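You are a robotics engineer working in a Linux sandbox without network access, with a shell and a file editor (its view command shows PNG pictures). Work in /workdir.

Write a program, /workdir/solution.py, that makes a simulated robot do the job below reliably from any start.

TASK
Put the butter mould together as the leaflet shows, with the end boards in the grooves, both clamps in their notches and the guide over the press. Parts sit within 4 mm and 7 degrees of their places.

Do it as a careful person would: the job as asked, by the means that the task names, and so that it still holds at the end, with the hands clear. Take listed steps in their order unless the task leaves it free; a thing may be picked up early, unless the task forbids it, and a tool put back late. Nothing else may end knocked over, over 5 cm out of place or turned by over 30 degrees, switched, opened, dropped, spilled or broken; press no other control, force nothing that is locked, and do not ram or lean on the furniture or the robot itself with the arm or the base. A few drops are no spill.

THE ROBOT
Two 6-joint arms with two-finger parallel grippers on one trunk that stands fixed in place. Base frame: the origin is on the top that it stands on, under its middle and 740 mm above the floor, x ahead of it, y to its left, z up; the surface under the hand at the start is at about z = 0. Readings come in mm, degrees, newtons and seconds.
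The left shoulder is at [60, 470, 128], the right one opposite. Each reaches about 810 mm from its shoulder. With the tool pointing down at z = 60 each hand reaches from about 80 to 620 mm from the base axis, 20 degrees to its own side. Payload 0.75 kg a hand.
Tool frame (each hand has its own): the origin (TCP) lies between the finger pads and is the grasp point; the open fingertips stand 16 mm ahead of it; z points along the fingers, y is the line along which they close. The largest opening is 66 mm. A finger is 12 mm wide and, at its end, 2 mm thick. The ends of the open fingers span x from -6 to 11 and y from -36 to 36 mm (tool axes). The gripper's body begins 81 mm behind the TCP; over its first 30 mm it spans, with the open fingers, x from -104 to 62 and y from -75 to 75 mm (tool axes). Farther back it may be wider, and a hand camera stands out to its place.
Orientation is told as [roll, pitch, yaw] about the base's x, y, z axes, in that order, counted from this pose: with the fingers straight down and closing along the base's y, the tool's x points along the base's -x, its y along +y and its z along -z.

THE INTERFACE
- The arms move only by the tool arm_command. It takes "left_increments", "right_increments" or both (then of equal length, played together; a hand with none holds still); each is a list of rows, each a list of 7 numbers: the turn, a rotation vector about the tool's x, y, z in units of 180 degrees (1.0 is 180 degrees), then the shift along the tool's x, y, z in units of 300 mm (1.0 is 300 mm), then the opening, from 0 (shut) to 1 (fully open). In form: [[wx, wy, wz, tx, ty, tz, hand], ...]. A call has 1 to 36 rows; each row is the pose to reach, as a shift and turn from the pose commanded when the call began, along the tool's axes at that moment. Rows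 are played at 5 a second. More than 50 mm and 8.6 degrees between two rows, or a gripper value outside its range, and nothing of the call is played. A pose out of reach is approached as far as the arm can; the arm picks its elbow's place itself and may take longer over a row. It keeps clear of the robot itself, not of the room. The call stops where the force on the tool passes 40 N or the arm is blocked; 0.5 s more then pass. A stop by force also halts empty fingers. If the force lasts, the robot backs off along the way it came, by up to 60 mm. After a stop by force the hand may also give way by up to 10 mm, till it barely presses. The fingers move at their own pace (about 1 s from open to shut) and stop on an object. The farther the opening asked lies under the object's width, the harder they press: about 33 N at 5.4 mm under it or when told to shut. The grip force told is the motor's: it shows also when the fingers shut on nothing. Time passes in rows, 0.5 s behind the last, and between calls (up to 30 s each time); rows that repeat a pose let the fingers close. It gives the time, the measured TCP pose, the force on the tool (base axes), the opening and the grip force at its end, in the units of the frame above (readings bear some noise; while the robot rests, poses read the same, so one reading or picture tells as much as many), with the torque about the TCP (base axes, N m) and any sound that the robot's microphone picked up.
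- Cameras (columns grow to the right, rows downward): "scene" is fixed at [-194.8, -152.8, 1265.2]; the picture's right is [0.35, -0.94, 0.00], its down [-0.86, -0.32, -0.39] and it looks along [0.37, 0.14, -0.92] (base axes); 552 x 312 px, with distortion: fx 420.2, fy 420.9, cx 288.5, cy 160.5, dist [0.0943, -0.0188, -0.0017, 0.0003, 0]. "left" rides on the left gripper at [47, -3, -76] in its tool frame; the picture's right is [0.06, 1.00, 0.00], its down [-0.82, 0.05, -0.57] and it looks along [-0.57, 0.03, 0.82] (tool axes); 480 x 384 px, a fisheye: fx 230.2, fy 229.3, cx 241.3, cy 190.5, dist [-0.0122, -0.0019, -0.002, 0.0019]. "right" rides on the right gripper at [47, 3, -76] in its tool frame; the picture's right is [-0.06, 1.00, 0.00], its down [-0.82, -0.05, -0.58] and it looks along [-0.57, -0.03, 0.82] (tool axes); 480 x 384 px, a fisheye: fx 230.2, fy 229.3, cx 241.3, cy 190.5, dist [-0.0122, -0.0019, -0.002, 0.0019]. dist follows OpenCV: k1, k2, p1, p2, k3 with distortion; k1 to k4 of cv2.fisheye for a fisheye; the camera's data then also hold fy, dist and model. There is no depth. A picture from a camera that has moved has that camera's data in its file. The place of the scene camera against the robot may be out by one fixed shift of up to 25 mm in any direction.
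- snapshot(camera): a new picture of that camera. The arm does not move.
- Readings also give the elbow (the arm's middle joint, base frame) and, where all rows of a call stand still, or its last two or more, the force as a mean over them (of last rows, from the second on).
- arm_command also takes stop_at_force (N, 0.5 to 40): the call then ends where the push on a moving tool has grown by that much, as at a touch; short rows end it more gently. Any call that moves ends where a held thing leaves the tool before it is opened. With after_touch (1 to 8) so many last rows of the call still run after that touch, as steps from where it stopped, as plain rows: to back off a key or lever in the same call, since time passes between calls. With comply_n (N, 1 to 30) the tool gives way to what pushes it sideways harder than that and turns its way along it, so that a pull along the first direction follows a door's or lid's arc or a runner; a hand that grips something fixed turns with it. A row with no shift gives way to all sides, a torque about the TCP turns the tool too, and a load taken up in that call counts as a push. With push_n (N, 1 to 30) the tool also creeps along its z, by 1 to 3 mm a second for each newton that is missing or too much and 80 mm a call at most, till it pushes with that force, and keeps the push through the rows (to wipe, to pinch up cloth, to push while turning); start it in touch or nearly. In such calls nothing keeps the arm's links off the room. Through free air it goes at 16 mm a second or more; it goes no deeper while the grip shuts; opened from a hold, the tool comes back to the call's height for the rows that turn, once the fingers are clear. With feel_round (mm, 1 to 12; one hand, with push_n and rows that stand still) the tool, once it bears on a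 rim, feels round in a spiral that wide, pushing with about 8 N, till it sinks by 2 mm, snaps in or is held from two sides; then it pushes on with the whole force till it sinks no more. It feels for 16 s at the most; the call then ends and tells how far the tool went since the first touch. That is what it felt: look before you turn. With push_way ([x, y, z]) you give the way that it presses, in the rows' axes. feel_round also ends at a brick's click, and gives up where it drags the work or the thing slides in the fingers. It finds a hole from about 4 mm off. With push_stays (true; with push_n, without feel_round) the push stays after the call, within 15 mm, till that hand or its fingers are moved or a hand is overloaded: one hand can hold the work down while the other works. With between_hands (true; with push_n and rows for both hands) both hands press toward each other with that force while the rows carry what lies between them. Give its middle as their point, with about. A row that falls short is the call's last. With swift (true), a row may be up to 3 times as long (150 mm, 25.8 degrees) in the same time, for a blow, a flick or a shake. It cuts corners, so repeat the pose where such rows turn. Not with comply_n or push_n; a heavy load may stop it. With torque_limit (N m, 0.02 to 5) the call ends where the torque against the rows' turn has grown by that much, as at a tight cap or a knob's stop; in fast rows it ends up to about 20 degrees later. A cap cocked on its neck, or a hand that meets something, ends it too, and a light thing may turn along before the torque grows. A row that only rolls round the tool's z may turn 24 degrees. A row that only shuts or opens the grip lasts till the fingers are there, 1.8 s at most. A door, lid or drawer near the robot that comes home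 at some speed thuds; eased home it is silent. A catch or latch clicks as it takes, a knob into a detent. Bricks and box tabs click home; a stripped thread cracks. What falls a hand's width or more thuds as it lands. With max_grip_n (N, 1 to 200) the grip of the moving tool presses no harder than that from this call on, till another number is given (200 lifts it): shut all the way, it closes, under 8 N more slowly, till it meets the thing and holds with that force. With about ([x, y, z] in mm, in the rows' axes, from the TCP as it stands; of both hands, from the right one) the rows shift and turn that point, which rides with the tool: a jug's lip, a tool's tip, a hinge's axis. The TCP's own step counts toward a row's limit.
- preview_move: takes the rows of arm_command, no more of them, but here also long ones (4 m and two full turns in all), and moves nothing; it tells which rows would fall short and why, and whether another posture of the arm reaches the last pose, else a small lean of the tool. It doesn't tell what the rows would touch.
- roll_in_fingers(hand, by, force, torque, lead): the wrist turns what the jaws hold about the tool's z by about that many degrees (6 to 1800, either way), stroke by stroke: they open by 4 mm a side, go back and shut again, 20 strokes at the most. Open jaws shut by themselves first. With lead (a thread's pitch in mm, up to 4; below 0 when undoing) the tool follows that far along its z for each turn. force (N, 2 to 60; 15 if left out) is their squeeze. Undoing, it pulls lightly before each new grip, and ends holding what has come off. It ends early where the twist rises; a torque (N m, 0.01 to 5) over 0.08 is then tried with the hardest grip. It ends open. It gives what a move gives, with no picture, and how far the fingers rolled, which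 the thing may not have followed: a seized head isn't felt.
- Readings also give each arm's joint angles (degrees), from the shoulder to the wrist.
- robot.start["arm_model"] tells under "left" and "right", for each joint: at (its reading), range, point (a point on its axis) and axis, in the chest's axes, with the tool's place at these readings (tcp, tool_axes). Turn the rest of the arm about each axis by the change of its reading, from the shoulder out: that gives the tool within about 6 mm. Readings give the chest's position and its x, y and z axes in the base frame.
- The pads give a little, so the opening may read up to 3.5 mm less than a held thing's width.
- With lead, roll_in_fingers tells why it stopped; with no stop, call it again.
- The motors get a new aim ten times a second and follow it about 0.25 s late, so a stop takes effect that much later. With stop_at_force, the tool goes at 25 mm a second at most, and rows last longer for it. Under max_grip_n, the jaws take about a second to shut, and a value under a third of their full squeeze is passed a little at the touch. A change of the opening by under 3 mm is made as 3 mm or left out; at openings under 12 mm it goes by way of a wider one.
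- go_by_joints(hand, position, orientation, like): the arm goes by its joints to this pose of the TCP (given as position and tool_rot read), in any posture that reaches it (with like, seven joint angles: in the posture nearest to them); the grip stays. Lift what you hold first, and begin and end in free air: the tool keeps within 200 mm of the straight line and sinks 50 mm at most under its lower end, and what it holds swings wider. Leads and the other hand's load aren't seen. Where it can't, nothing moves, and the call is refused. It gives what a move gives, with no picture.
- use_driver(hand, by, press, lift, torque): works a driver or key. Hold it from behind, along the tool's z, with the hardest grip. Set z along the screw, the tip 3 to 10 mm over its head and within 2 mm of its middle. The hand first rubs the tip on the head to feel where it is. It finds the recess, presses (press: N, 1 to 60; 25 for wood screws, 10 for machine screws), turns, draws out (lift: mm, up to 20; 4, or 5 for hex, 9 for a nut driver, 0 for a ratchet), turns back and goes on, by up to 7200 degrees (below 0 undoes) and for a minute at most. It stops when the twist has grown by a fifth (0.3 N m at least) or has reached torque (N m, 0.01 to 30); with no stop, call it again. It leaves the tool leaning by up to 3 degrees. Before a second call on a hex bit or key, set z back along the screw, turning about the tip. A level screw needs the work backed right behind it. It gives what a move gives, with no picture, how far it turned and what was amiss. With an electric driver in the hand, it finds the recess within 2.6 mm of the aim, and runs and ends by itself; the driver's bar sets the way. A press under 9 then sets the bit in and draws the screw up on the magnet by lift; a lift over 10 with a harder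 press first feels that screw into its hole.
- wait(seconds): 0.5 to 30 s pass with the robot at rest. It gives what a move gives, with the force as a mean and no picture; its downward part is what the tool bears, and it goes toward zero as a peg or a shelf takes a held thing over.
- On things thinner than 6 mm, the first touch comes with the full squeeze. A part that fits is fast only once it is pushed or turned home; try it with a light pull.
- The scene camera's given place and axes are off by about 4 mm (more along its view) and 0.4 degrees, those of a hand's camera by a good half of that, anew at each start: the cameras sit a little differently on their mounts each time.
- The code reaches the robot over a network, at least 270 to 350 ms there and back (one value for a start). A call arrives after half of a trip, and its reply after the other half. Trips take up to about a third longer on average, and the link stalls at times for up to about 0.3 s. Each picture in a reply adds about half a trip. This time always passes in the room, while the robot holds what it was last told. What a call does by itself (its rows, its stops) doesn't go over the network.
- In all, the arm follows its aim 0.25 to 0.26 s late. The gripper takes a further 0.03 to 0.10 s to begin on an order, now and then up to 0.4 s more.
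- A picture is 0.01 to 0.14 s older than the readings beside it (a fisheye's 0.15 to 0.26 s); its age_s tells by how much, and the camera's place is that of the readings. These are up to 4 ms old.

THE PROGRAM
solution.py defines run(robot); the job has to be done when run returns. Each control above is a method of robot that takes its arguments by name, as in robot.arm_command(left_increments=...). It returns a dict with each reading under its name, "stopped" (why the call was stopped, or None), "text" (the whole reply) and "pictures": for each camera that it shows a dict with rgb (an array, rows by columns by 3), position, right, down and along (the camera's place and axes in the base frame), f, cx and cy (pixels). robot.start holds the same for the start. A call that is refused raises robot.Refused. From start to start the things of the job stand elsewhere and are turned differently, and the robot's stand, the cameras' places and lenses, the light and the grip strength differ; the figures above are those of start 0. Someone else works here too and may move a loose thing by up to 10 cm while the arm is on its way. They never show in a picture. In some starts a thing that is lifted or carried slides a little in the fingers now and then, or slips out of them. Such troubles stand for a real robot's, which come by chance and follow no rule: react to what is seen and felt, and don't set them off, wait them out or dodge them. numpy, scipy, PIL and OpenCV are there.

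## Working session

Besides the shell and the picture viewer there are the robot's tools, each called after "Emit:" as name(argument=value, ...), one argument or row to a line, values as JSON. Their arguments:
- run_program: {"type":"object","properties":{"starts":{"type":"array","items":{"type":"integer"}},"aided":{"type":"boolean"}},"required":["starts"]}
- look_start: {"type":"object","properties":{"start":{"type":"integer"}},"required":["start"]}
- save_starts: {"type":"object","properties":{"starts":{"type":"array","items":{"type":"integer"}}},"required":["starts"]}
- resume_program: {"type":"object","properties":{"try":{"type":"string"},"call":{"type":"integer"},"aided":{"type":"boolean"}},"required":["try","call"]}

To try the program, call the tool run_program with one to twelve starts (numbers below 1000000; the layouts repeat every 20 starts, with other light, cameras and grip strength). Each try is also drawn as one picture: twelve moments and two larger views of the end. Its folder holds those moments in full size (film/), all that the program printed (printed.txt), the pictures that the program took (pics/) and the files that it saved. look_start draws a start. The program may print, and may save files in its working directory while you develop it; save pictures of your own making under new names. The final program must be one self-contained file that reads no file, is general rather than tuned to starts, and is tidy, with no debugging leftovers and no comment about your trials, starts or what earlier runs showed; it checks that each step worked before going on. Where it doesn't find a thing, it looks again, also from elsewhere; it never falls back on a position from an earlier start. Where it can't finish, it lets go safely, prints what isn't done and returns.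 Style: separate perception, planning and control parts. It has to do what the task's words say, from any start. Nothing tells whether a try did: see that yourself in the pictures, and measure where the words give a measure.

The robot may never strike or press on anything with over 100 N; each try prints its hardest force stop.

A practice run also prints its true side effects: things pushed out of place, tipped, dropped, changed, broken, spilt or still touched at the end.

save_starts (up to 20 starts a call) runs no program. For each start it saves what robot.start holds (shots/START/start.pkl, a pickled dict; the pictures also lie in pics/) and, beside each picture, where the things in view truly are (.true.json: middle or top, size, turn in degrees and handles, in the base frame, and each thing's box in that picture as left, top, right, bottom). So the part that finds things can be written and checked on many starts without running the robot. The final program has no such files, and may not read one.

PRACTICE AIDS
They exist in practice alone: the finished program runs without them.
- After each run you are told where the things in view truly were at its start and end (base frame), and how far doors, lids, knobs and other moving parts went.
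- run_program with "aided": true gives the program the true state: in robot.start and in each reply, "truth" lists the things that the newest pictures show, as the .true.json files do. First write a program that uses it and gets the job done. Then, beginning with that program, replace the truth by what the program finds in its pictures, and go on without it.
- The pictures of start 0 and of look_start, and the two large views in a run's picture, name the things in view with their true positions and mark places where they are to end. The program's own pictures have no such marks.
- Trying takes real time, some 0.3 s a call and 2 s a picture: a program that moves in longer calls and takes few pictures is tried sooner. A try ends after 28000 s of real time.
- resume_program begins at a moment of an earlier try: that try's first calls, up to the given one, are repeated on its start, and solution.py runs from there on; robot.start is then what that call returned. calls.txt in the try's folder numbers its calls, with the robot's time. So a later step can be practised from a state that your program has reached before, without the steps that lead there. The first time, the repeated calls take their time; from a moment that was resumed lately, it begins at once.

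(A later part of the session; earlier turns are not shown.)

```bash
cd /workdir && sed -n 1,300p src/p5*.py
```

```text
# ======================================================================================
# Perception: finding the things by their colours and keeping track of them
# ======================================================================================

def ways_to_sit(kind):
    """Poses of a part in its seat's frame: first the right one, then riding on a rim, leaning, or turned over."""
    sizes = {"side": (90, 0, 9), "clamp": (SLOT_Y, CLAMP_LEG, 8), "guide": (SLOT_Y + 7, 0, 12)}
    span, level, rim = sizes.get(kind, (50, 0, 10))
    ways = [np.eye(4), shift(z=rim)]
    if kind in ("side", "clamp", "guide"):
        slant = math.degrees(rim / span / 2)
        ways += [shift(z=level + rim / 2) @ turn("y", angle) @ shift(z=-level) for angle in (-slant, slant)]
    if kind == "side":
        ways += [shift(z=6.0) @ turn("x", angle) @ shift(z=-4.5) for angle in (-17, 17)] + [turn("z", 180)]
    if kind == "end":
        ways += [shift(x, 0, 39) @ turn("y", 90) @ pose(-SHAPES[kind].middle) for x in (-4, 0, 4)]
    if kind == "guide":
        ways.append(shift(z=GUIDE_LEG + SHAPES[kind].high[2]) @ turn("x", 180))
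    return ways


class Stain:
    """Where a picture shows the colour of a kind of thing, though the known bodies would show another."""

    WOODS = [MATERIALS.index(material) for material in ("wood", "pale", "dark")]

    def __init__(self, camera, bodies, kind):
        self.camera, self.bodies, self.step = camera, bodies, 2 if camera.fisheye else 1
        seen = tones(camera.rgb[::self.step, ::self.step])
        self.rays = camera.rays(self.step * np.indices(seen.shape[:2])[::-1].reshape(2, -1).T)
        self.depth, _, self.expected = cast(bodies, camera.frame[:3, 3], self.rays)
        self.usable = camera.usable[::self.step, ::self.step] > 0
        self.own = FELT if kind == "mat" else SHAPES[kind].material[0]
        seen, ahead = seen.reshape(-1, 3), camera.frame[0, 3] + self.depth * self.rays[:, 0]
        table = self.usable.ravel() & (self.expected == TABLE) & (ahead < MAT_AREA[1, 0])
        if table.sum() > 300:                      # the lit part of the table tells the light's strength and cast
            errors = seen[table] - PALETTE[TABLE]
            seen = seen - np.median(errors[errors[:, 0] >= np.median(errors[:, 0])], axis=0)
        self.evidence, self.most = self._evidence(seen), self._evidence(np.tile(PALETTE[self.own], (len(seen), 1)))
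        self.image = cv2.resize(self.evidence, camera.usable.shape[::-1], interpolation=cv2.INTER_LINEAR)

    @staticmethod
    def _misfit(seen, material):
        """How unlike a material the tones are, allowing for shade."""
        error, vivid = seen - PALETTE[material], np.abs(PALETTE[material] - PALETTE[TABLE])
        wooden = np.asarray(material)[..., None] < FELT
        shade = np.clip(error[:, :1], -0.7, 0.0) * np.where(wooden, Outline.SHADOW, (1, 0, 0))
        allowed = [0.3, 0.03, 0.045] + [0.0, 0.25, 0.25] * vivid + 0.15 * np.abs(shade)
        return np.minimum((((error - shade) / allowed) ** 2).sum(1) + (shade[:, 0] / 0.7) ** 2, 10.0)

    def _evidence(self, seen):
        """For every pixel: how much likelier it shows the thing than what is expected there, from -1 to 1."""
        rivals = [self._misfit(seen, self.expected)]
        rivals += [self._misfit(seen, wood) + 3.0 for wood in self.WOODS if wood != self.own]
        least = -1.0 if self.own in self.WOODS else -0.15       # much of the mat's felt is covered
        evidence = np.clip((np.min(rivals, axis=0) - self._misfit(seen, self.own)) / 4, least, 1)
        evidence = evidence.reshape(self.usable.shape) * self.usable
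        return cv2.GaussianBlur(evidence.astype(np.float32), (0, 0), 0.8)

    def explained(self, body):
        """How much of the colour a body there would explain; and as a share, less what shows round the body."""
        depth = cast([body], self.camera.frame[:3, 3], self.rays)[0]
        own = (depth < cast([], self.camera.frame[:3, 3], self.rays)[0]).reshape(self.usable.shape)
        wide, near = (cv2.dilate(own.astype(np.uint8), np.ones((size, size), np.uint8)) for size in (9, 5))
        front = (depth < self.depth).reshape(own.shape) & own
        amount, most = float(self.evidence[front].sum()), max(self.most[front].sum(), 0.4 * own.sum(), 1.0)
        ring = np.maximum(self.evidence[(wide > near) & self.usable], 0.0)
        return amount, amount / most - ring.sum() / max(len(ring), 1)


def likely_places(stain, kind, area):
    """For each way a thing may rest, the few frames in an area at which most of its colour shows."""
    shape, camera = SHAPES[kind], stain.camera
    step = 12.0 if kind == "mat" else 6.0
    spots = np.stack(np.meshgrid(*(np.arange(low, high + step, step) for low, high in area.T), [0.0]), -1)[:, :, 0]
    spots[..., 2] = cv2.medianBlur(np.rint(heights_under(stain.bodies, spots)).astype(np.uint8), 9)
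    spots = spots.reshape(-1, 3)
    for mat in (body for body in stain.bodies if body.kind == "mat"):
        near = cv2.dilate(stain.image, np.ones((31, 31) if camera.fisheye else (9, 9), np.uint8))
        near = camera.sample(camera.project(spots + (0, 0, 12))[None], near)[0] > 0.3
        spots = spots[near & (apply(inverse(mat.frame), spots)[:, 0] < LEAFLET_X)]
    skin = shape.skin[np.random.default_rng(0).permutation(len(shape.skin))[:400 if kind == "mat" else 70]]
    size, sights, places = shape.high - shape.low, unit(spots - camera.frame[:3, 3]), []
    for number, rest in enumerate(resting_poses(kind) if len(spots) else ()):
        period = 180 if kind != "side" and abs(rest[2, 2]) > 0.99 else 360
        yaws = np.arange(-24, 25, 3) if kind == "mat" else np.arange(0, period, 10)
        turned = [turn("z", yaw) @ rest for yaw in yaws]
        shares = np.array([camera.sample(camera.project(spots[:, None] + apply(frame, skin)), stain.image).mean(1)
                           for frame in turned])
        areas = np.array([np.abs(sights @ frame[:3, :3]) @ (size.prod() / size) for frame in turned])
        scores = shares * (shares > 0.1) * areas ** (1.0 if kind == "mat" else 0.5)
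        for _ in range(3 if number else 4):
            way, spot = np.unravel_index(scores.argmax(), scores.shape)
            if scores[way, spot] > 0:
                places.append(pose(spots[spot]) @ turned[way])
            apart = np.linalg.norm(spots - spots[spot], axis=1)
            same = np.outer(np.abs(wrap(yaws - yaws[way], period)) < 25, apart < 20)
            scores *= np.where(apart < 50, 0.8, 1.0) * ~same
    return places


def ways_to_rest(bodies, kind, frame):
    """A frame itself, unless the thing would be deep in another; and lowered and tilted onto what lies under it."""
    shape = SHAPES[kind]
    points, middle = apply(frame, shape.skin), apply(frame, shape.middle)
    slopes = np.column_stack([np.ones(len(points)), (points - middle)[:, :2]])
    room = points[:, 2] - heights_under(bodies, points)
    rise, along_x, along_y = linprog((1, 0, 0), -slopes, room, bounds=[(None, None), (-0.6, 0.6), (-0.6, 0.6)]).x
    settled = nudged(frame, np.array([0, 0, rise, math.atan(along_y), -math.atan(along_x), 0]), middle)
    if max(distance(frame, settled)) < 3.0:
        return [frame]
    return [frame, settled] if np.mean(room < -4.0) < 0.25 else [settled]


def places_on_mould(bodies, base, kind, free_seats):
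    """Frames from which to look for a part that has fallen into a free seat, or onto the base or the mould."""
    places = [base @ SEATS[seat] @ way for seat in free_seats if kind_of(seat) == kind for way in ways_to_sit(kind)]
    for rest, yaw, aside in itertools.product(resting_poses(kind)[:2], range(0, 180, 15), range(-48, 49, 16)):
        frame = base @ turn("z", yaw) @ shift(y=aside) @ rest
        points = apply(frame, SHAPES[kind].skin)
        places.append(shift(z=np.percentile(heights_under(bodies, points) - points[:, 2], 99)) @ frame)
    return places


def plausibility(body, others):
    """How readily a pose is believed: things mostly stand upright, and they neither hover nor sink in."""
    points = apply(body.frame, body.shape.skin)
    room = points[:, 2] - heights_under(others, points)
    sunk = -np.percentile(room[points[:, 2] < points[:, 2].min() + 1.5], 75)
    usual = np.interp(lean(body.frame), (10, 30, 130, 140), (1.0, 0.78, 0.78, 0.62))
    return usual * np.interp(max(sunk, room.min()), (2.0, 5.0), (1.0, 0.4))


def find_lens(camera, told_lens):
    """A hand camera's true pose in the tool's frame, from where the open fingers show in its picture."""
    camera.frame, fingers = told_lens, Body("fingers", np.eye(4))
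    for roots in finger_points(FULL_OPENING, FINGER.skin[np.abs(FINGER.skin[:, 2] + 44) < 8]):
        camera.hide(roots, 12)
    fit = Fit(camera, told_lens[:3, 3], [fingers], block_diag(spread(2.2, 0.15), spread(0.02, 0.005)), [fingers])
    return camera.frame if fit.quality("fingers") > 0.5 else told_lens


@dataclass(frozen=True)
class Sighting:
    """A place where a thing might be."""

    merit: float
    share: float                                   # of its edge points that were found
    cover: float                                   # how well its colour shows there
    frame: np.ndarray
    belief: tuple                                  # what would then be believed


def best_of(sightings, count):
    return sorted(sightings, key=lambda each: -each.merit)[:count]


class Eyes:
    """Takes pictures and keeps the belief in step with them."""

    MATCHED = 0.55                                 # the share of edge points that confirms a place
    SURE = 0.8                                     # with this share no other place is looked for
    PRESENT = 0.4                                  # with less a thing isn't there
    FOUND = 0.27                                   # the least product of this share and the cover of its colour
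    WRONG_COLOUR = -0.45                           # with less cover the edges are those of another thing
    SURPRISE = 2.5                                 # the merit by which a less likely story has to be better
    ENOUGH = 25                                    # so many edge points must show to judge by

    def __init__(self, robot, belief):
        self.robot, self.belief = robot, belief
        self.firm = set()                          # things confirmed by a hand's camera
        self.seated = {}                           # for each filled seat: the part in it
        self.match = {}                            # for each thing: the share of its edges in the last fit
        self.stood = {}                            # for a thing that went missing: where it last was upright
        self.mistaken = []                         # (name, middle) of sightings that a near look didn't bear out
        self.last_told = {}                        # for each hand: its pose at the last picture

    def group(self, name):
        """The things that move with this one."""
        if name == "mat":
            held = [part for part, _ in self.belief.held.values()]
            return [name] + [body.name for body in self.belief.others(name, *held)]
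        mould = ["base", *self.seated.values()]
        return mould if name in mould else [name]

    def snapshot(self, name):
        return Camera(name, self.robot.snapshot(camera=name)["pictures"][name])

    def scene_picture(self, joints):
        """A new picture of the scene camera, without what the arms cover at these readings."""
        camera = self.snapshot("scene")
        self.belief.aim(camera)
        for side in SIDES:
            for points in arm_hulls(side, joints[side]):
                if apply(inverse(camera.frame), points)[:, 2].min() > 0:
                    camera.hide(points, 2)
        return camera

    def hand_picture(self, side, told_tool, opening):
        """A new picture of a hand at rest with these readings."""
        camera = self.snapshot(side)
        camera.told = told_tool
        self.prepare(camera, opening)
        self.belief.aim(camera)
        return camera

    def prepare(self, camera, opening):
        """Leave out the hand's own fingers, and allow for the way it has come since its last picture."""
        mount = self.belief.mounts[camera.name]
        camera.frame, camera.jaws = mount.lens, (mount.lens, opening)
        for corners, _ in FINGER_PIECES:
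            lines = np.linspace(corners[:, None], corners[None], 7).reshape(-1, 3)
            for points in finger_points(opening, lines):
                camera.hide(points, 4)
        mm, degrees = distance(self.last_told.get(camera.name, camera.told), camera.told)
        self.belief.fade(camera.name, 0.93 * math.exp(-mm / 150 - degrees / 60))
        self.last_told[camera.name] = camera.told

    def find_mat(self, camera):
        """Search a picture for the mat, with the boards in its racks."""
        belief, saved = self.belief, self.belief.save()

        def attempt(frame):
            belief.put("mat", frame, spread(0.1, 0.02))
            for kind, racks in (("side", SIDE_RACKS), ("end", END_RACKS)):
                for number, rack in enumerate(racks, 1):
                    belief.put(f"{kind} {number}", frame @ rack, spread((1.0, 0.4, 0.2), (0.2, 0.05, 0.3)))
            belief.loosen(list(belief.bodies), spread((16.0, 16.0, 0.1), (0.02, 0.02, 2.0)))
            fit = belief.observe(camera, list(belief.bodies))
            merit, share = fit.quality(*belief.bodies), fit.quality("mat")
            sighting = Sighting(merit, share, 1.0, belief["mat"].frame, belief.save())
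            belief.restore(saved)
            belief.aim(camera)
            return sighting

        belief.aim(camera)
        sightings = [attempt(frame) for frame in likely_places(Stain(camera, [], "mat"), "mat", MAT_AREA)]
        for count in (2, 2, 1):
            sightings = [attempt(each.frame) for each in best_of(sightings, count)]
        if not sightings or sightings[0].share < self.PRESENT:
            return False
        belief.restore(sightings[0].belief)
        self.firm = set(belief.bodies)
        return True

    def take_stock(self, camera):
        """See in a picture of the scene whether the mat has been shifted, and which loose parts have gone."""
        moves = [self.doubt_at_rest("mat", mm, mm / 4) for mm in (0.1, 8.0, 35.0)]
        self._follow(camera, self.group("mat"), moves, self.PRESENT)
        for body in self.belief.others("mat", *self.group("base")):
            verdict = self._follow(camera, [body.name], [self.doubt_at_rest(body.name, 1.5, 1.5)], self.PRESENT)
            if not verdict.get(body.name, True) and self.match[body.name] < self.PRESENT:
                self.lose(body.name)

    def find(self, camera, name, around=None, radius=130.0):
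        """Search a picture for a thing, everywhere or round a point. If it isn't found nothing changes."""
        belief, kind, group = self.belief, kind_of(name), self.group(name)
        belief.aim(camera)
        saved, others = belief.save(), belief.others(*group)
        riders = {part: inverse(belief[name].frame) @ belief[part].frame for part in group[1:]}
        area = WORK_AREA if around is None else np.clip(around[:2] + [[-radius], [radius]], *WORK_AREA)
        stain = Stain(camera, others, kind)

        def attempt(frame, least=3 * self.ENOUGH):
            belief.put(name, frame, spread(0.2, 0.1))
            for part, place in riders.items():
                belief.attach(part, frame @ place, name, spread(0.5, 0.3))
            belief.loosen(group, self.doubt_at_rest(name, 5.0, 6.0))
            fit = belief.observe(camera, group)
            share = fit.quality(*group) * (sum(fit.shown.values()) >= least)
            amount, cover = stain.explained(belief[name])
            merit = plausibility(belief[name], belief.others(*group)) * share ** (5 if camera.fisheye else 2) * amount
            sighting = Sighting(merit, share, cover, belief[name].frame, belief.save())
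            belief.restore(saved)
            belief.aim(camera)
            return sighting

        frames = [way for frame in likely_places(stain, kind, area) for way in ways_to_rest(others, kind, frame)]
        sightings = [attempt(frame) for frame in frames]
        if name in belief.bodies:
            sightings.append(attempt(belief[name].frame, self.ENOUGH))
        sightings += [attempt(each.frame) for each in best_of(sightings, 3) if each.share < 0.9]
        sightings = [each for each in sightings if each.share > self.MATCHED and each.share * each.cover > self.FOUND]
        for middle in (middle for other, middle in self.mistaken if other == name and not camera.fisheye):
            sightings = [each for each in sightings if math.dist(apply(each.frame, SHAPES[kind].middle), middle) > 25]
        if sightings:
            self._adopt(name, best_of(sightings, 1)[0], saved)
        return bool(sightings)

    def find_on_mould(self, camera, name):
        """Wood hardly shows on wood: search a near picture of the mould for a fallen part by its edges."""
        belief, kind, mould = self.belief, kind_of(name), self.group("base")
        belief.aim(camera)
        saved, others = belief.save(), belief.others(name)
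        stain, bare = Stain(camera, others, kind), agreement(camera, [belief[part] for part in mould], others)

        def attempt(frame):
            belief.put(name, frame, spread((4.0, 4.0, 2.0), (3.0, 3.0, 5.0)))
            share = belief.observe(camera, [name]).quality(name)
            merit = agreement(camera, [belief[part] for part in (name, *mould)], belief.others()) - bare
```

```bash
cd /workdir && sed -n 300,520p src/p5*.py; cat src/p6*.py
```

```text
            merit = agreement(camera, [belief[part] for part in (name, *mould)], belief.others()) - bare
            sighting = Sighting(merit, share, stain.explained(belief[name])[1], belief[name].frame, belief.save())
            belief.restore(saved)
            belief.aim(camera)
            return sighting

        frames = places_on_mould(others, belief["base"].frame, kind, set(SEATS) - set(self.seated))
        sightings = [attempt(frame) for frame in frames if stain.explained(Body(name, frame))[1] > -0.35]
        for count in (8, 4, 2):
            best = best_of([each for each in sightings if each.cover > -0.15], count)
            sightings += [attempt(each.frame @ turn("z", angle)) for each in best for angle in (0, 180)]
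        sightings = [each for each in sightings if each.merit > 15 and each.share > self.MATCHED and each.cover > -0.15]
        if sightings:
            self._adopt(name, best_of(sightings, 1)[0], saved)
        return bool(sightings)

    def _adopt(self, name, sighting, before):
        """Believe a sighting from now on."""
        belief, group = self.belief, self.group(name)
        self.match[name] = sighting.share
        self._note_standing(name)
        belief.restore(sighting.belief)
        belief.loosen(group, self.doubt_at_rest(name, 2.0, 2.0))
        self.firm -= set(group)
        if len(group) == 1:
            self._choose_symmetry(belief[name], before[0].get(name))

    def make_sure(self, camera, name, verdict, sure=SURE):
        """Whether a thing is where a near picture has just been searched for it; unless it fits well, try anew."""
        if verdict.get(name) and (self.match.get(name, 0.0) > sure or len(self.group(name)) > 1):
            return True
        if self.find(camera, name, self.belief[name].middle, 45.0):
            return True
        stain = Stain(camera, self.belief.others(*self.group(name)), kind_of(name))
        return bool(verdict.get(name)) and stain.explained(self.belief[name])[1] > self.WRONG_COLOUR

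    def _note_standing(self, name):
        if name in self.belief.bodies and lean(self.belief[name].frame) < 30:
            self.stood[name] = self.belief[name].middle

    def _choose_symmetry(self, body, before):
        """Of the frames in which a part looks the same, keep the one nearest to its earlier frame.

        An end board even looks the same both ways up; when it falls over, its foot stays nearer to where it stood.
        """
        if body.kind == "end" and body.name in self.stood:
            if body.frame[:3, 2] @ (unit((body.middle - self.stood[body.name]) * (1, 1, 0)) + (0, 0, 1)) < 0:
                body.frame = body.frame @ pose(body.shape.middle) @ turn("y", 180) @ pose(-body.shape.middle)
        if before is not None:
            frames = [body.frame @ half for half in half_turns(body.kind)]
            body.frame = min(frames, key=lambda frame: distance(before, frame)[1])

    def doubt_at_rest(self, name, mm, degrees):
        """A thing that stands or lies flat on a level surface can only slide and turn; otherwise it may also lean."""
        body = self.belief[name]
        if len(self.group(name)) == 1:
            points = apply(body.frame, body.shape.skin)
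            feet = points[points[:, 2] < points[:, 2].min() + 8.0][::2]
            around = feet[:, None] + [(-6, -6, 0), (-6, 6, 0), (6, -6, 0), (6, 6, 0)]
            floor = heights_under(self.belief.others(name), around)
            level = np.ptp(floor) <= 2.0 and abs(feet[:, 2].min() - floor.mean()) <= 4.0
            if not level or abs(wrap(lean(body.frame), 90)) > 3.0:
                return spread((mm, mm, 0.5 * mm), (0.7 * degrees, 0.7 * degrees, degrees))
        return spread((mm, mm, 0.06 * mm), (0.03 * degrees, 0.03 * degrees, degrees))

    def track(self, camera, wanted=None):
        """Update the belief from a hand's picture, above all about a wanted thing and about what is held.

        Returns, for each thing that should show well in it, whether it is where it is believed to be.
        """
        belief = self.belief
        belief.aim(camera)
        held = belief.held.get(camera.name, [None])[0]
        for body in belief.others("mat", *self.seated.values()):
            belief.loosen(self.group(body.name), spread((0.1, 0.1, 0.02), (0.01, 0.01, 0.06)))
        self._confine(0.85)
        shown = {body.name: Outline(camera, body, belief.others(), 60).count for body in belief.others(held)}
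        names = [name for name in shown if shown[name] >= 6]
        target = [name for name in self.group(wanted) if name in names]
        verdict = self._anchor(camera, [name for name in names if name in self.firm and name not in target])
        if held:
            verdict.update(self._follow(camera, [held], self._slides(camera, held)))
        if target:
            moves = [self.doubt_at_rest(self.group(wanted)[0], mm, 0.7 * mm) for mm in (0.3, 3.0, 10.0)]
            verdict.update(self._follow(camera, target, moves))
        for name in names:
            if name not in self.firm and name not in target and shown[name] >= 40:
                verdict.update(self._follow(camera, [name], [self.doubt_at_rest(name, 1.5, 1.5)]))
        belief.aim(camera)
        return verdict

    def shows_mould(self, verdict):
        """Whether what track() has told agrees with the believed place of the mould."""
        return np.mean([verdict[name] for name in self.group("base") if name in verdict] or [1.0]) > 0.3

    def _slides(self, camera, name):
        """How a held thing may have moved in the fingers: hardly, by a slide, or by a turn about their tips."""
        tool = camera.frame @ inverse(self.belief.mounts[camera.name].lens)
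        roll = 2.0 if kind_of(name) in ("press", "guide") else 0.1
        link = lever(self.belief[name].middle - apply(tool, (3.0, 0.0, FINGERTIP - 6.0)))
        moves = (((0.3, 0.05, 0.3), (roll / 4, 0.3, 0.05)),
                 ((3.5, 0.2, 5.0), (roll, 4.0, roll)),
                 ((2.0, 0.2, 2.0), (roll, 10.0, roll)))
        return [link @ spread(mm, degrees, tool) @ link.T for mm, degrees in moves]

    def _judge(self, fit, names):
        return {name: fit.quality(name) > self.MATCHED for name in names if fit.shown[name] >= self.ENOUGH}

    def _anchor(self, camera, names):
        """Fix the camera by the things that are known well, leaving out those that don't match."""
        belief, saved = self.belief, self.belief.save()
        if not names:
            return {}
        fit = belief.observe(camera, names)
        verdict = self._judge(fit, names)
        if all(verdict.values()):
            return verdict
        best = (0.0, saved)
        good = [name for name in names if verdict.get(name, True)]
        for subset, widened in ((good, False), (names, True), (["mat"], True)):
            belief.restore(saved)
            if widened:
                belief.unsettle(camera.name, spread(6.0, 2.5))
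            if subset and set(subset) <= set(names):
                fit = belief.observe(camera, subset)
                if fit.quality(*subset) > self.MATCHED and fit.merit - self.SURPRISE * widened > best[0]:
                    best = (fit.merit - self.SURPRISE * widened, belief.save())
                    verdict.update(self._judge(fit, subset))
        belief.restore(best[1])
        return verdict

    def _follow(self, camera, names, moves, least=MATCHED):
        """Fit things that may have moved together, under each allowance for that, and keep the best fit."""
        belief, saved, fits = self.belief, self.belief.save(), []
        for rank, move in enumerate(moves):
            if rank < 2 or max(fit.quality(*names) for _, fit, _ in fits) < self.SURE:
                belief.loosen(self.group(names[0]), move)
                fit = belief.observe(camera, names)
                fits.append((fit.merit - self.SURPRISE * rank, fit, belief.save()))
                belief.restore(saved)
        _, fit, fitted = max(fits, key=lambda each: each[0])
        self.match[names[0]] = fit.quality(*names)
        if sum(fit.shown.values()) < self.ENOUGH:
            return {}
        if fit.quality(*names) < least:
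            return {name: False for name in names}
        belief.restore(fitted)
        if camera.fisheye and sum(fit.shown.values()) > 2 * self.ENOUGH:
            self.firm.update(names)
        return {names[0]: True, **self._judge(fit, names)}

    def examine(self, camera, seat):
        """Try in a picture each way in which the part of a seat may sit.

        Returns the merit of each, and the best share of edges found; None if the part doesn't show.
        """
        belief, saved, fits = self.belief, self.belief.save(), []
        name, place = self.seated[seat], self.belief["base"].frame @ SEATS[seat]
        belief.loosen(self.group("base"), self.doubt_at_rest("base", 0.5, 0.3))
        loosened = belief.save()
        for number, way in enumerate(ways_to_sit(kind_of(seat))):
            doubt = spread((1.2, 1.2, 0.8), (2.5, 0.8, 1.0), place) if number else 2 * self._play(name, place)
            belief.attach(name, place @ way, "base", doubt)
            fits.append(belief.observe(camera, [name]))
            belief.restore(loosened)
        belief.restore(saved)
        belief.aim(camera)
        if fits[0].shown[name] < self.ENOUGH:
            return None
        return np.array([fit.merit for fit in fits]), max(fit.quality(name) for fit in fits)

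    # ---- what the hands do to the things

    def grab(self, side, name, tool, hold):
        """The fingers have shut on a thing, drawing it to their middle."""
        belief = self.belief
        grip = inverse(tool) @ belief[name].frame
        belief.held[side] = (name, inverse(belief.mounts[side].lens) @ shift(y=-(grip @ hold)[1, 3]) @ grip)
        roll = 1.5 if kind_of(name) in ("press", "guide") else 0.4
        belief.put(name, belief[name].frame, spread((1.0, 0.8, 1.0), (roll, 1.0, 0.8), tool))
        self.mistaken = []

    def release(self, side, tool):
        """The fingers have let go of their thing, which stays about where it was."""
        belief = self.belief
        name, grip = belief.held.pop(side)
        belief.put(name, tool @ belief.mounts[side].lens @ grip, spread(2.0, 2.0))
        self.firm.discard(name)

    def lose(self, name):
        """A thing has slipped out of the fingers or left its seat, and may be anywhere."""
        self.belief.held = {side: held for side, held in self.belief.held.items() if held[0] != name}
        self.firm.discard(name)
        self._note_standing(name)
        del self.belief.bodies[name]

    def seat(self, name, seat, frame):
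        """A part has gone into its seat, and from now on moves with the mould."""
        self.belief.attach(name, frame, "base", self._play(name, frame))
        self.seated[seat] = name
        self.firm.add(name)

    def disturb(self):
        """Allow that a touch has shifted the mould, and the parts within their play."""
        self.belief.loosen(self.group("base"), spread((1.0, 1.0, 0.05), (0.03, 0.03, 0.6)))
        self._confine(0.6)

    @staticmethod
    def _play(name, frame):
        """How far a part can move in its seat."""
        loose = 2.5 if kind_of(name) in ("press", "guide") else 1.0
        return loose * spread((0.4, 0.45, 0.25), (0.6, 0.2, 0.35), frame)

    def _confine(self, kept):
        """Seated parts move within their play: keep only a share of what was seen of them."""
        for seat, name in self.seated.items():
            place = self.belief["base"].frame @ SEATS[seat]
            if place[:3, 0] @ self.belief[name].frame[:3, 0] < 0:
                place = place @ turn("z", 180)
            self.belief.attach(name, place, "base", self._play(name, place), kept)
# ======================================================================================
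# Control: moving a soft arm
# ======================================================================================

class Trouble(Exception):
    """A step didn't work out; what is said tells why."""


def read_pose(reply, side):
    rotation = Rotation.from_euler("xyz", reply[side + "_tool_rot"], degrees=True).as_matrix()
    return pose(reply[side + "_position"], rotation) @ DOWN


class Arm:
    """Moves one arm to true poses.

    A joint stops short of its command by its friction, so the command leads in the way the joint is
    going. What is still missing after a move through free air is added to the next commands.
    """

    FRICTION = np.array([0.18, 0.75, 0.2, 0.1, 0.15, 0.18])
    SMALLEST = np.array([0.07, 0.3, 0.12, 0.12, 0.12, 0.12])
    BLOCKED = 14.0                                 # N upward; friction alone reads less

    def __init__(self, robot, side, mount):
        self.robot, self.side, self.mount = robot, side, mount
        self.opening, self.lead, self.sag = FULL_OPENING, np.zeros(6), np.zeros(6)
        self._read(robot.start)
        self.command = tool_pose(side, self.joints)

    @property
    def tool(self):
        return self.mount.tool(self.joints)

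    def _read(self, reply):
        self.told, self.width = read_pose(reply, self.side), reply[self.side + "_grip_width"]
        self.joints, self.load = joint_angles(self.side, self.told), reply[self.side + "_wrist_force"][2]

    def _play(self, poses):
        """Command the poses, one a row. If the robot ends the call early, its command is where it stands."""
        for first in range(0, len(poses), 36):
            steps = [inverse(self.command) @ each for each in poses[first:first + 36]]
            rows = [[*Rotation.from_matrix(step[:3, :3]).as_rotvec() / np.pi, *step[:3, 3] / 300,
                     self.opening / FULL_OPENING] for step in steps]
            try:
                reply = self.robot.arm_command(**{self.side + "_increments": np.array(rows).tolist()})
            except self.robot.Refused as refusal:
                raise Trouble(f"the {self.side} arm refused to move: {refusal}") from refusal
            self._read(reply)
            self.command = poses[first:first + 36][-1]
            if reply["stopped"] or "out of reach" in reply["text"]:
                self.command, self.lead = tool_pose(self.side, self.joints - self.sag), np.zeros(6)
                raise Trouble(f"the {self.side} arm was stopped: {reply['stopped'] or 'out of reach'}")

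    def follow(self, path, touching=False):
        """Pass through joint positions, a row for each."""
        poses, previous = [], self.joints
        moving = np.abs(np.array(path) - self.joints).max(0) > self.SMALLEST
        for joints in path:
            change = np.where(moving, joints - previous, 0.0)
            self.lead = np.clip(self.lead + change / 0.08, -1.0, 1.0)
            last = poses[-1] if poses else self.command
            goal = tool_pose(self.side, joints + self.lead * self.FRICTION - self.sag)
            mm, degrees = distance(last, goal)
            poses += between(last, goal, int(max(mm / 48, degrees / 8.3)) + 1)
            previous = joints
        far = np.abs(path[-1] - self.joints).max() > 3.0
        self._play(poses + 2 * poses[-1:])
        if (not touching and self.load < self.BLOCKED) or self.tool[2, 3] < self.mount.tool(path[-1])[2, 3] - 1.0:
            self.sag = np.clip(self.sag + (0.8 if far else 0.5) * (self.joints - path[-1]), -3.0, 3.0)

    def line(self, start, goal, step):
        """Joint positions along a straight way between two tool poses."""
        mm, degrees = distance(start, goal)
        return [self.mount.joints(each) for each in between(start, goal, int(max(mm / step, 5 * degrees / step)) + 1)]

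    def move(self, goal, step=8.0, touching=False):
        """Go straight to a tool pose, at so many mm a row."""
        path = self.line(self.tool, goal, step)
        if min(map(slack, path)) < min(-4.0, slack(self.joints) - 0.5):
            raise Trouble(f"the {self.side} arm can't reach there")
        self.follow(path, touching)

    def raised(self, tool, height):
        """The tool pose that much higher, drawn in toward the shoulder as far as the arm needs."""
        inward = unit((shoulder(self.side) - tool[:3, 3]) * (1, 1, 0))
        for way in range(0, 200, 4):
            higher = pose(way * inward + (0, 0, height)) @ tool
            joints = self.mount.joints(higher)
            if joints[2] > 26 and joints[4] < 121:
                break
        return higher

    def travel(self, goal, cruise, step=40.0):
        """Go to a tool pose by way of a height: up, across by the joints, and down."""
        ends = []
        for tool in (self.tool, goal):
            rise = max(cruise - tool[2, 3], 0.0)
            ends.append([self.mount.joints(self.raised(tool, rise * k / 6) if k and rise else tool) for k in range(7)])
        corners = np.array([self.joints] + ends[0][1:] + ends[1][::-1])
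        speeds = np.array([9.0, 9.0, 9.0, 6.0, 6.0, 5.2])
        length = np.concatenate([[0.0], np.cumsum(np.linalg.norm(np.diff(corners, axis=0) * speeds, axis=1) + 1e-6)])
        count = int(length[-1] / step) + 3
        pace = np.minimum(np.minimum(np.arange(count) + 1.0, count - np.arange(count)), 3.0)
        way = np.cumsum(pace) / pace.sum() * length[-1]
        self.follow(list(np.array([np.interp(way, length, column) for column in corners.T]).T))

    def relax(self):
        """Stop pressing on whatever the tool touches."""
        self.lead = np.zeros(6)
        goal = tool_pose(self.side, self.joints - self.sag)
        self._play(between(self.command, goal, int(distance(self.command, goal)[0] / 10) + 1))

    def set_opening(self, opening):
        """Open or shut the fingers, and wait till they are there."""
        rows = 2 + int(abs(opening - self.width) / 13)
        self.opening = opening
        self._play([self.command] * rows)
```

```bash
cd /workdir && cat src/p7*.py
```

```text
# ======================================================================================
# Planning: where the parts belong, how to take them, and where the base should stand
# ======================================================================================

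@dataclass(frozen=True)
class Handling:
    """How a kind of part is pinched and put in."""

    width: float                                   # between the fingers
    tips: float                                    # height of the fingertips in the part's frame
    angles: tuple                                  # turns about z of the closing line, from the y axis
    gates: tuple                                   # heights over its seat at which it has to fit into something
    play: tuple                                    # how exactly it has to arrive there, along and across
    last: float = 2.5                              # the height from which it slides home by its own weight
    release: float = 11.0                          # by so much the fingers open to let it go
    offsets: tuple = (0.0,)                        # places of the pinch along the part
    edge: tuple = ()                               # a lower edge that goes through the last gate first,
    tilt: float = 0.0                              # with the part tilted by so much


HANDLING = {"side": Handling(14.0, 42.0, (0, 180), (9.0,), (1.4, 0.9), release=24.0, edge=(90, 0, 0), tilt=3.5),
            "end": Handling(10.0, 36.0, (0, 180), (65.0,), (1.0, 0.7), 11.0, 20.0, (0.0, -7.0, 7.0, -13.0, 13.0)),
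            "clamp": Handling(14.0, 29.0, (0, 180), (28.0, 8.0), (1.2, 0.9), 1.0, edge=(0, 7, CLAMP_LEG), tilt=15.0),
            "press": Handling(28.0, 76.0, tuple(range(0, 360, 15)), (65.0,), (0.9, 0.9), release=16.0),
            "guide": Handling(48.0, 15.0, (*range(-45, 46, 15), *range(135, 226, 15)), (35.0, 12.0), (1.0, 1.0))}

# Pinches for a part that has fallen over: the point between the fingers, the axis they close along, the width there.
# A side is too high for the fingers, so it is taken by the lug between a notch and its end.
ODD_PINCHES = {"side": [((x, 0, z), 0, 5.5) for x in (-87.25, 87.25) for z in (70, 72, 74, 76, 78)],
               "end": [((x, 0, 33), 2, 65.0) for x in (-27, -20, -13, 13, 20, 27)]
               + [((x, 0, z), 1, 10.0) for x in (-27, 27) for z in (14, 24)],
               "clamp": [((x, 0, 29), axis, width)
                         for x in (-36, -28, 28, 36) for axis, width in ((1, 14.0), (2, 18.0))],
               "press": [((0, 0, 45), axis, 19.0) for axis in (0, 1)]
               + [((x, y, 6), 2, 12.0) for x in (-44, 0, 44) for y in (-24, 0, 24) if x or y],
               "guide": [((x, 0, 20), axis, width) for x in (-37, 37) for axis, width in ((1, 22.0), (2, 16.0))]}
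HOVER = 18.0                                       # the height over a gate from which the seat is looked at
LIFT = 32.0                                        # the height at which a taken part is looked at


def seat_frame(belief, seat, seated):
    """Where a part belongs, going by where the parts that take it truly stand."""
    base, frame = belief["base"].frame, SEATS[seat]
    if kind_of(seat) == "side":
        return base @ shift(y=0.2 * np.sign(frame[1, 3])) @ frame

    def top(other, x=0.0):
        body = belief[seated[other]]
        return apply(inverse(base) @ body.frame, (x, 0, body.shape.high[2]))

    near, far = top("side -y", frame[0, 3]), top("side +y", -frame[0, 3])
    middle, yaw = (near + far) / 2, math.degrees(math.atan2(near[0] - far[0], far[1] - near[1]))
    if seat == "press":
        middle[0], yaw = (top("end -x")[0] + top("end +x")[0]) / 2, yaw / 2
    if seat == "guide":
        knob = top("press")
        middle, yaw = np.clip(middle * (0, 1, 0), knob - 0.9, knob + 0.9), 0.0
    return base @ shift(middle[0], middle[1], frame[2, 3]) @ turn("z", yaw) @ pose(rotation=frame[:3, :3])


def pinch(tips, angle, tilt):
    """The tool's pose with its fingertips at a point, turned about z and tilted about the closing line."""
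    return pose(tips) @ turn("z", angle) @ turn("y", tilt) @ DOWN @ shift(z=-FINGERTIP)


def aslant(tool):
    """The shift that raises a tool by 1 mm and keeps between its fingers what is there."""
    closing = tool[:3, 1]
    return (np.array([0.0, 0.0, 1.0]) - closing[2] * closing) / (1.0 - closing[2] ** 2)


def pole_clearance(points):
    return (np.hypot(points[:, 0], points[:, 1]) - np.where(points[:, 2] < 85, 50, 32)).min()


def leaflet_clearance(belief, points):
    """The leaflet leans back behind the mat, and behind every part that lies there."""
    mat = inverse(belief["mat"].frame)
    foot = max(LEAFLET_X - 18.0, *(apply(mat, body.middle)[0] + 45.0 for body in belief.others()))
    return (foot + 0.6 * points[:, 2] - apply(mat, points)[:, 0]).min()


def clearance(belief, points, *ignored):
    """The least distance of points from the things, the table, the robot's pole and the leaflet."""
    gaps = [body.shape.gap(apply(inverse(body.frame), points)) for body in belief.others(*ignored)]
    return min(gaps + [points[:, 2].min(), pole_clearance(points), leaflet_clearance(belief, points)])


def rack_clearance(belief, points):
    return RACKS.gap(apply(inverse(belief["mat"].frame), points * (1, 1, 0) + (0, 0, MAT_TOP + 6)))


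def hand_clearance(belief, tool, opening, *ignored):
    """The room round the fingers; the palm has to keep farther off."""
    fingers = clearance(belief, apply(tool, np.vstack(finger_points(opening))), *ignored)
    return min(fingers, clearance(belief, apply(tool, PALM.skin)) - 8.0)


def hands_apart(giving, taking):
    """The room between two hands on the same part, while the taking one comes in."""
    points = np.vstack([*finger_points(taking.opening), PALM.skin])
    points = np.vstack([apply(inverse(giving.hold) @ taking.hold @ shift(z=-back), points) for back in (0, 12, 30)])
    fingers = min(FINGER.gap(points * (1, side, 1) - (0, giving.width / 2, 0)) for side in (1, -1))
    return min(fingers, PALM.gap(points) - 8.0)


def strain(arm, tools):
    """What it costs an arm to take these poses; infinite if it can't."""
    joints = [arm.mount.joints(tool) for tool in tools]
    least = min(map(slack, joints))
    return np.inf if least < 4.0 else 40.0 / (least - 2.0) + 0.01 * max(abs(q[5]) for q in joints)


@dataclass(frozen=True)
class Grasp:
    arm: Arm
    hold: np.ndarray                               # the tool's pose in the part's frame
    width: float
    opening: float


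@dataclass(frozen=True)
class Plan:
    """How a part is lifted; and, if it is to be put in, by which grasp, in which seat and which way round."""

    lifting: Grasp
    putting: Grasp = None
    seat: str = None
    half: np.ndarray = None
    offer: np.ndarray = None                       # the part's frame when it is handed over
    goal: np.ndarray = None                        # for what is shifted along the mat: its new frame


def fitting_opening(belief, name, hold, width):
    """The widest opening with which the fingers can come down round a part; None if there is none."""
    body, openings = belief[name], [min(width + room, FULL_OPENING) for room in (40, 24, 16, 11)]
    tools = [pose(up * aslant(body.frame @ hold)) @ body.frame @ hold for up in (0, 14, 28)]

    def room(tool, opening):
        own = body.shape.gap(apply(inverse(body.frame) @ tool, np.vstack(finger_points(opening))))
        return min(hand_clearance(belief, tool, opening, name), own + 0.5)

    gaps = [min(room(tool, opening) for tool in tools) for opening in openings]
    best = int(np.argmax(np.minimum(gaps, 5.0)))
    return openings[best] if gaps[best] > 0.4 else None


def holds(kind):
    """The pinches of a standing part, each with what it costs."""
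    handling = HANDLING[kind]
    for angle, tilt, offset in itertools.product(handling.angles, range(-42, 43, 6), handling.offsets):
        hold = pinch((offset, 0, handling.tips + 4 * abs(math.sin(math.radians(tilt)))), angle, tilt)
        cost = (tilt / 12) ** 2 + abs(wrap(angle, 180)) / 45 + abs(offset) / 12
        if kind == "end":                          # its lean shows only if the camera sees its narrow face
            cost += max(0.0, SHAPES[kind].high[0] + 20 - abs(apply(hold, LENS)[0])) / 4
        yield hold, cost


def odd_holds(body):
    """The pinches of a part in any pose that come from above, each with its width and what it costs."""
    angles = np.radians(range(0, 360, 15))
    for (point, axis, width), sign, angle in itertools.product(ODD_PINCHES[body.kind], (1, -1), angles):
        closing, first, second = np.roll(np.eye(3), -axis, 0)
        fingers = math.cos(angle) * first + math.sin(angle) * second
        site = pose(point, np.column_stack([np.cross(sign * closing, fingers), sign * closing, fingers]))
        slant = lean(body.frame @ site @ DOWN)
        for depth in (6.0, 4.0, 2.0) if slant < 52 else ():
            hold = site @ shift(z=depth - FINGERTIP)
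            if body.shape.gap(apply(hold, np.vstack(finger_points(width + 3.0)))) > 0.3:
                cost = (slant / 20) ** 2 - depth / 2
                if body.kind == "side":            # as much of the lug as possible should be between the fingers
                    cost += apply(hold, (3.75, 0, FINGERTIP - 4))[2] / 2
                if width > 60:                     # the finger that comes down last should meet the bevelled foot
                    cost += abs(point[0]) / 7 - sign
                yield hold, width, cost


def lifting_strain(arm, body, hold):
    tool = body.frame @ hold
    if lean(tool @ DOWN) > 56:
        return np.inf
    return strain(arm, [tool, pose((LIFT + 15) * aslant(tool)) @ tool]) / 2


def placings(arm, kind, hold, goals):
    """How an arm could bring a part that it holds so to the goals: (cost, seat, half turn, tool's pose there)."""
    for (seat, frame), half in itertools.product(goals.items(), half_turns(kind)):
        cost = strain(arm, [frame @ shift(z=up) @ half @ hold for up in (0, HANDLING[kind].gates[0] + HOVER)])
        if cost < np.inf:
            yield cost, seat, half, frame @ half @ hold


def cheapest(options, count=None):
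    """The options that are possible, without their costs, the cheapest first."""
    return [option[1:] for option in sorted(options, key=lambda option: option[0])[:count] if option[0] < np.inf]


def plan_direct(belief, arms, name, goals):
    """The easiest way for one hand to take a part and put it at one of the goals; None if there is none."""
    body, handling, options = belief[name], HANDLING[kind_of(name)], []
    for arm, (hold, cost) in itertools.product(arms, holds(body.kind)):
        cost += lifting_strain(arm, body, hold)
        if cost < np.inf:
            options += [(cost + more, arm, hold, *rest) for more, *rest in placings(arm, body.kind, hold, goals)]
    for arm, hold, seat, half, tool in cheapest(options, 150):
        if hand_clearance(belief, tool, handling.width + handling.release, name) > 0.0:
            opening = fitting_opening(belief, name, hold, handling.width)
            if opening:
                grasp = Grasp(arm, hold, handling.width, opening)
                return Plan(grasp, grasp, seat, half)
    return None


def liftings(belief, arms, name, pinches):
    """The grasps with which a part can be lifted, the easiest first. The pinches are (hold, width, cost)."""
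    options = [(cost + lifting_strain(arm, belief[name], hold), arm, hold, width)
               for (hold, width, cost), arm in itertools.product(pinches, arms)]
    for arm, hold, width in cheapest(options, 250):
        opening = fitting_opening(belief, name, hold, width)
        if opening:
            yield Grasp(arm, hold, width, opening)


def plan_lifting(belief, arms, name):
    """The easiest way to lift a part; None if there is none."""
    kind = kind_of(name)
    for pinches in (((hold, HANDLING[kind].width, cost) for hold, cost in holds(kind)), odd_holds(belief[name])):
        for grasp in liftings(belief, arms, name, pinches):
            return Plan(grasp)
    return None


def crosswise(first, second):
    """Whether two holds point ways that let the two hands meet."""
    return -0.6 < first[:3, 2] @ second[:3, 2] < 0.45


def plan_offer(giving, taking):
    """The best frame for a part while one hand takes it from the other, each leaning to its own side; or None."""
    if not crosswise(giving.hold, taking.hold) or hands_apart(giving, taking) < 4.0:
        return None
    first, second = giving.hold[:3, 2], taking.hold[:3, 2]
    across, up = unit(first - second) * SIDES[giving.arm.side], -unit(first + second)
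    centred = inverse(pose((giving.hold + taking.hold)[:3, 3] / 2, np.column_stack([np.cross(across, up), across, up])))
    offers = [shift(x, 0, 225) @ turn("z", yaw) @ turn("y", pitch) @ centred
              for x in (280, 340) for yaw in (0, -25, 25) for pitch in (0, -20)]
    costs = [sum(strain(grasp.arm, [offer @ grasp.hold @ shift(z=-back) for back in (0, 70)])
                 for grasp in (giving, taking)) for offer in offers]
    return offers[int(np.argmin(costs))] if min(costs) < 14.0 else None


def plan_handover(belief, arms, name, goals):
    """How one hand lifts a fallen part and the other takes it over to put it in; None if there is no way."""
    kind, handling, takers = kind_of(name), HANDLING[kind_of(name)], {}
    for arm in arms:
        options = [(cost + more, hold, *rest)
                   for hold, cost in holds(kind) for more, *rest in placings(arm, kind, hold, goals)]
        takers[arm] = [(Grasp(arm, hold, handling.width, min(handling.width + 28.0, FULL_OPENING)), seat, half)
                       for hold, seat, half, tool in cheapest(options, 160)
                       if hand_clearance(belief, tool, handling.width + handling.release, name) > 0.0]
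    givers = [arm for arm in arms if any(takers[other] for other in arms if other is not arm)]
    pinches = [each for each in odd_holds(belief[name])
               if any(crosswise(each[0], taker[0].hold) for arm in arms for taker in takers[arm])]
    for giving in itertools.islice(liftings(belief, givers, name, pinches), 40):
        for taking, seat, half in (taker for arm in arms if arm is not giving.arm for taker in takers[arm]):
            offer = plan_offer(giving, taking)
            if offer is not None:
                return Plan(giving, taking, seat, half, offer)
    return None


def plan_straightening(arms, upright):
    """The easiest pinch of a side that should stand in this frame."""
    options = [(cost + strain(arm, [shift(z=up) @ upright @ hold for up in (0, 55)]), arm, hold)
               for arm, (hold, cost) in itertools.product(arms, holds("side"))]
    _, arm, hold = min(options, key=lambda option: option[0])
    return Grasp(arm, hold, HANDLING["side"].width, FULL_OPENING)


def free_place(belief, arm, name, hold, keep_clear=()):
    """The nearest roomy place, on the mat or else beside it, where an arm can set down what it holds; or None."""
    body, mat = belief[name], belief["mat"].frame
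    rests = [rest @ half for rest in resting_poses(body.kind) for half in half_turns(body.kind)]
    rest = min(rests, key=lambda rest: lean(rest @ hold @ DOWN) + lean(rest) / 3)
    taken = [Body("base", frame) for frame in (belief["base"].frame, *keep_clear)]

    def suits(frame, floor, margin):
        beyond = (np.abs(apply(inverse(mat) @ frame, body.shape.corners)[:, :2]) - MAT_HALF).max(1)
        if beyond.max() > -5.0 if floor else beyond.min() < margin:
            return False
        points = apply(frame, body.shape.skin) * (1, 1, 0) + (0, 0, MAT_TOP + 8)
        return (min(other.shape.gap(apply(inverse(other.frame), points), 60.0) for other in taken) >= 1.5 * margin
                and clearance(belief, points + (0, 0, 12), name, "mat") >= margin
                and rack_clearance(belief, points) >= margin
                and strain(arm, [shift(z=up) @ frame @ hold for up in (0, 50)]) < 6.0
                and hand_clearance(belief, frame @ hold, arm.width + 24, name, "mat") >= margin / 2)

    for floor, ys in ((MAT_TOP, range(-250, 251, 20)), (0.0, (-370, -330, 330, 370))):
        places = [mat @ shift(x, y, floor) @ turn("z", yaw) @ rest
                  for x in range(-130, 131, 20) for y in ys for yaw in range(0, 360, 30)]
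        places.sort(key=lambda frame: np.dot(distance(body.frame, frame), (1.0, 0.6)))
        for margin, frame in itertools.product((30.0, 20.0, 10.0), places):
            if suits(frame, floor, margin):
                return frame
    return None


def slope(body):
    """For a board: the angle between its faces and the table; zero when it lies flat."""
    return math.degrees(math.acos(min(abs(body.frame[2, 1]), 1.0)))


def plan_slide(belief, arms, name):
    """The shortest push of two fingertips that brings a lying board to where it can be lifted; or None."""
    body, mat = belief[name], inverse(belief["mat"].frame)
    start, skin, up = body.frame, apply(body.frame, body.shape.skin), body.frame[:3, 1] * np.sign(body.frame[2, 1])
    flat = nudged(start, np.append(np.zeros(3), math.radians(slope(body)) * unit(np.cross(up, (0, 0, 1)))), body.middle)
    least = min(clearance(belief, skin, name), 0.0) - 2.0
    for margin, length, angle in itertools.product((24.0, 12.0, 4.0), (30, 55, 80, 110, 140), range(0, 360, 10)):
        way = apply(turn("z", angle), (length, 0, 0))
        points = (apply(flat, body.shape.skin) + way) * (1, 1, 0) + (0, 0, MAT_TOP + 8)
        beyond = (np.abs(apply(mat, points)[:, :2]) - MAT_HALF).max(1)
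        if ((beyond.max() > -3.0 and beyond.min() < margin)
                or min(clearance(belief, points + (0, 0, 12), name, "mat"), rack_clearance(belief, points)) < margin
                or min(clearance(belief, skin + share * way, name) for share in np.linspace(0.1, 1, 10)) < least):
            continue
        goal = pose(way + (0, 0, MAT_TOP * (beyond.max() < 0) + body.shape.high[1] - body.middle[2])) @ flat
        grasp, body.frame = pushing_grasp(belief, arms, name, way), goal
        liftable = grasp and plan_lifting(belief, arms, name)
        body.frame = start
        if liftable:
            return Plan(grasp, goal=goal)
    return None


def pushing_grasp(belief, arms, name, way):
    """The easiest way to set two fingertips behind a lying board, with room to push it along; None if there is none."""
    body, angle, opening, options = belief[name], math.degrees(math.atan2(way[1], way[0])), 34.0, []
    lane = pose(body.middle * (1, 1, 0)) @ turn("z", angle)
    points = apply(inverse(lane) @ body.frame, body.shape.skin)
    points = points[np.abs(points[:, 1]) < opening / 2 + 5]
    rear = points[points[:, 0] < points[:, 0].min() + 8.0]
    for arm, half, tilt, depth in itertools.product(arms, (0, 180), (0, -15, 15), (8.0, 6.0, 4.0)):
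        tool = lane @ pinch((rear[:, 0].min() - 15.0, 0, rear[:, 2].max() - depth), half, tilt)
        tools = [pose(share * way) @ tool for share in np.linspace(0, 1.3, 7)] + [shift(z=40) @ tool]
        options.append((strain(arm, tools) + abs(tilt) / 10 - depth, arm, tools))
    for arm, tools in cheapest(options):
        if min(hand_clearance(belief, tool, opening, name) for tool in tools) > 1.5:
            return Grasp(arm, inverse(body.frame) @ tools[0], 0.0, opening)
    return None


def workable(belief, arms, base, seats, tilts):
    """Whether the base would stand firm there, with every seat in reach of the arm on its parts' side."""
    loads = apply(inverse(belief["mat"].frame) @ base, [(x, y, 0) for x in (-68, 68) for y in (-44, 44)])
    if (np.abs(loads[:, :2]) > MAT_HALF).any():
        return False

    def suits(arm, handling, tool):
        elbow = arm.mount.joints(shift(z=handling.gates[0] + HOVER) @ tool)[2]
        return elbow > 31 and slack(arm.mount.joints(tool)) > 6 and pole_clearance(apply(tool, PALM.corners)) > 38

    for seat in seats:
        handling, arm = HANDLING[kind_of(seat)], arms["left" if kind_of(seat) in ("side", "press") else "right"]
        angles = (0, 180) if len(handling.angles) == 2 else (0, -45, 45, 180, 135, 225)
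        if not any(suits(arm, handling, base @ SEATS[seat] @ pinch((0, 0, handling.tips), angle, tilt))
                   for angle in angles for tilt in tilts):
            return False
    return True


def plan_base_move(belief, arms, ignored=()):
    """The nearest workable place that the base can be moved to by its rim, and how; None if there is none."""
    start = belief["base"].frame
    level = shift(start[0, 3], start[1, 3], MAT_TOP) @ turn("z", heading(start))
    moves = itertools.product(range(-144, 145, 12), range(-144, 145, 12), range(-90, 91, 10))
    moves = sorted(moves, key=lambda move: math.hypot(move[0], move[1], 1.2 * move[2]))
    skin = SHAPES["base"].skin
    skin = skin[(np.abs(skin[:, :2]) > (104, 64)).any(1) & (skin[:, 2] > 8)]

    def room(frame):
        points = apply(frame, skin)
        return min(clearance(belief, points, "base", "mat", *ignored), rack_clearance(belief, points))

    for tilts, margin in (((0, -10, 10), 14.0), ((0, -20, 20), 6.0), ((0, -20, 20, -32, 32), 3.0)):
        for x, y, yaw in moves:
            goal = shift(x, y) @ level @ turn("z", yaw)
            if not (workable(belief, arms, shift(x=-6) @ goal, (), tilts)
                    and workable(belief, arms, goal, SEATS, tilts)):
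                continue
            if room(goal) < margin or min(map(room, between(level, goal, 8))) < min(4.0, room(level) - 0.5):
                continue
            grasp = rim_grasp(belief, arms, [start] + between(level, goal, 3), ignored)
            if grasp:
                return Plan(grasp, goal=goal)
    return None


def rim_grasp(belief, arms, frames, ignored):
    """The easiest pinch of the base's rim, one finger in a slot, that can follow it through the frames."""
    options = []
    for arm, y, x, angle, tilt in itertools.product(arms.values(), (-59, 59), (0, -30, 30), (0, 180), (0, -12, 12)):
        hold = pinch((x, y, SLOT_FLOOR + 2.0 + abs(tilt) / 12), angle, tilt)
        tools = [frame @ hold for frame in frames]
        rolls = [arm.mount.joints(tool)[5] for tool in tools]
        if np.ptp(rolls) < 150:
            cost = strain(arm, tools + [shift(z=50) @ tools[0], shift(z=50) @ tools[-1]])
            options.append((cost + (tilt / 8) ** 2 + abs(x) / 20 + tools[0][0, 3] / 20, arm, hold, tools))
    for arm, hold, tools in cheapest(options):
        if all(hand_clearance(belief, tool, 30.0, "base", "mat", *ignored) > 6.0 for tool in tools):
            return Grasp(arm, hold, 18.0, 30.0)
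    return None


def plan_clearing(belief, arms):
    """A loose part that keeps the base from a workable place, with the frames that the base would pass."""
    loose = [name for name in belief.bodies if kind_of(name) in ("clamp", "press", "guide")]
    plan = plan_base_move(belief, arms, loose)
    if plan is None or not loose:
        return None
    way = between(belief["base"].frame, plan.goal, 4)
    return min(loose, key=lambda name: min(SHAPES["base"].gap(apply(inverse(frame) @ belief[name].frame,
                                                                     belief[name].shape.skin)) for frame in way)), way


def viewpoint(arms, spot, range_):
    """An arm and a tool pose from which the hand's camera looks at a spot; None if there is none."""
    options = []
    for arm, tilt, yaw in itertools.product(arms, range(0, -41, -10), (0, -30, 30)):
        away = spot - shoulder(arm.side)
        tool = pinch((0, 0, 0), math.degrees(math.atan2(away[1], away[0])) + yaw, tilt)
        tool = pose(spot - apply(tool, LENS + range_ * np.array([-0.2, 0.0, 1.0]))) @ tool
        if tool[2, 3] > 140:
            cost = strain(arm, [tool]) + (tilt / 20) ** 2 + abs(yaw) / 30 + np.linalg.norm(away) / 100
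            options.append((cost, arm, tool))
    return next(iter(cheapest(options)), None)
```

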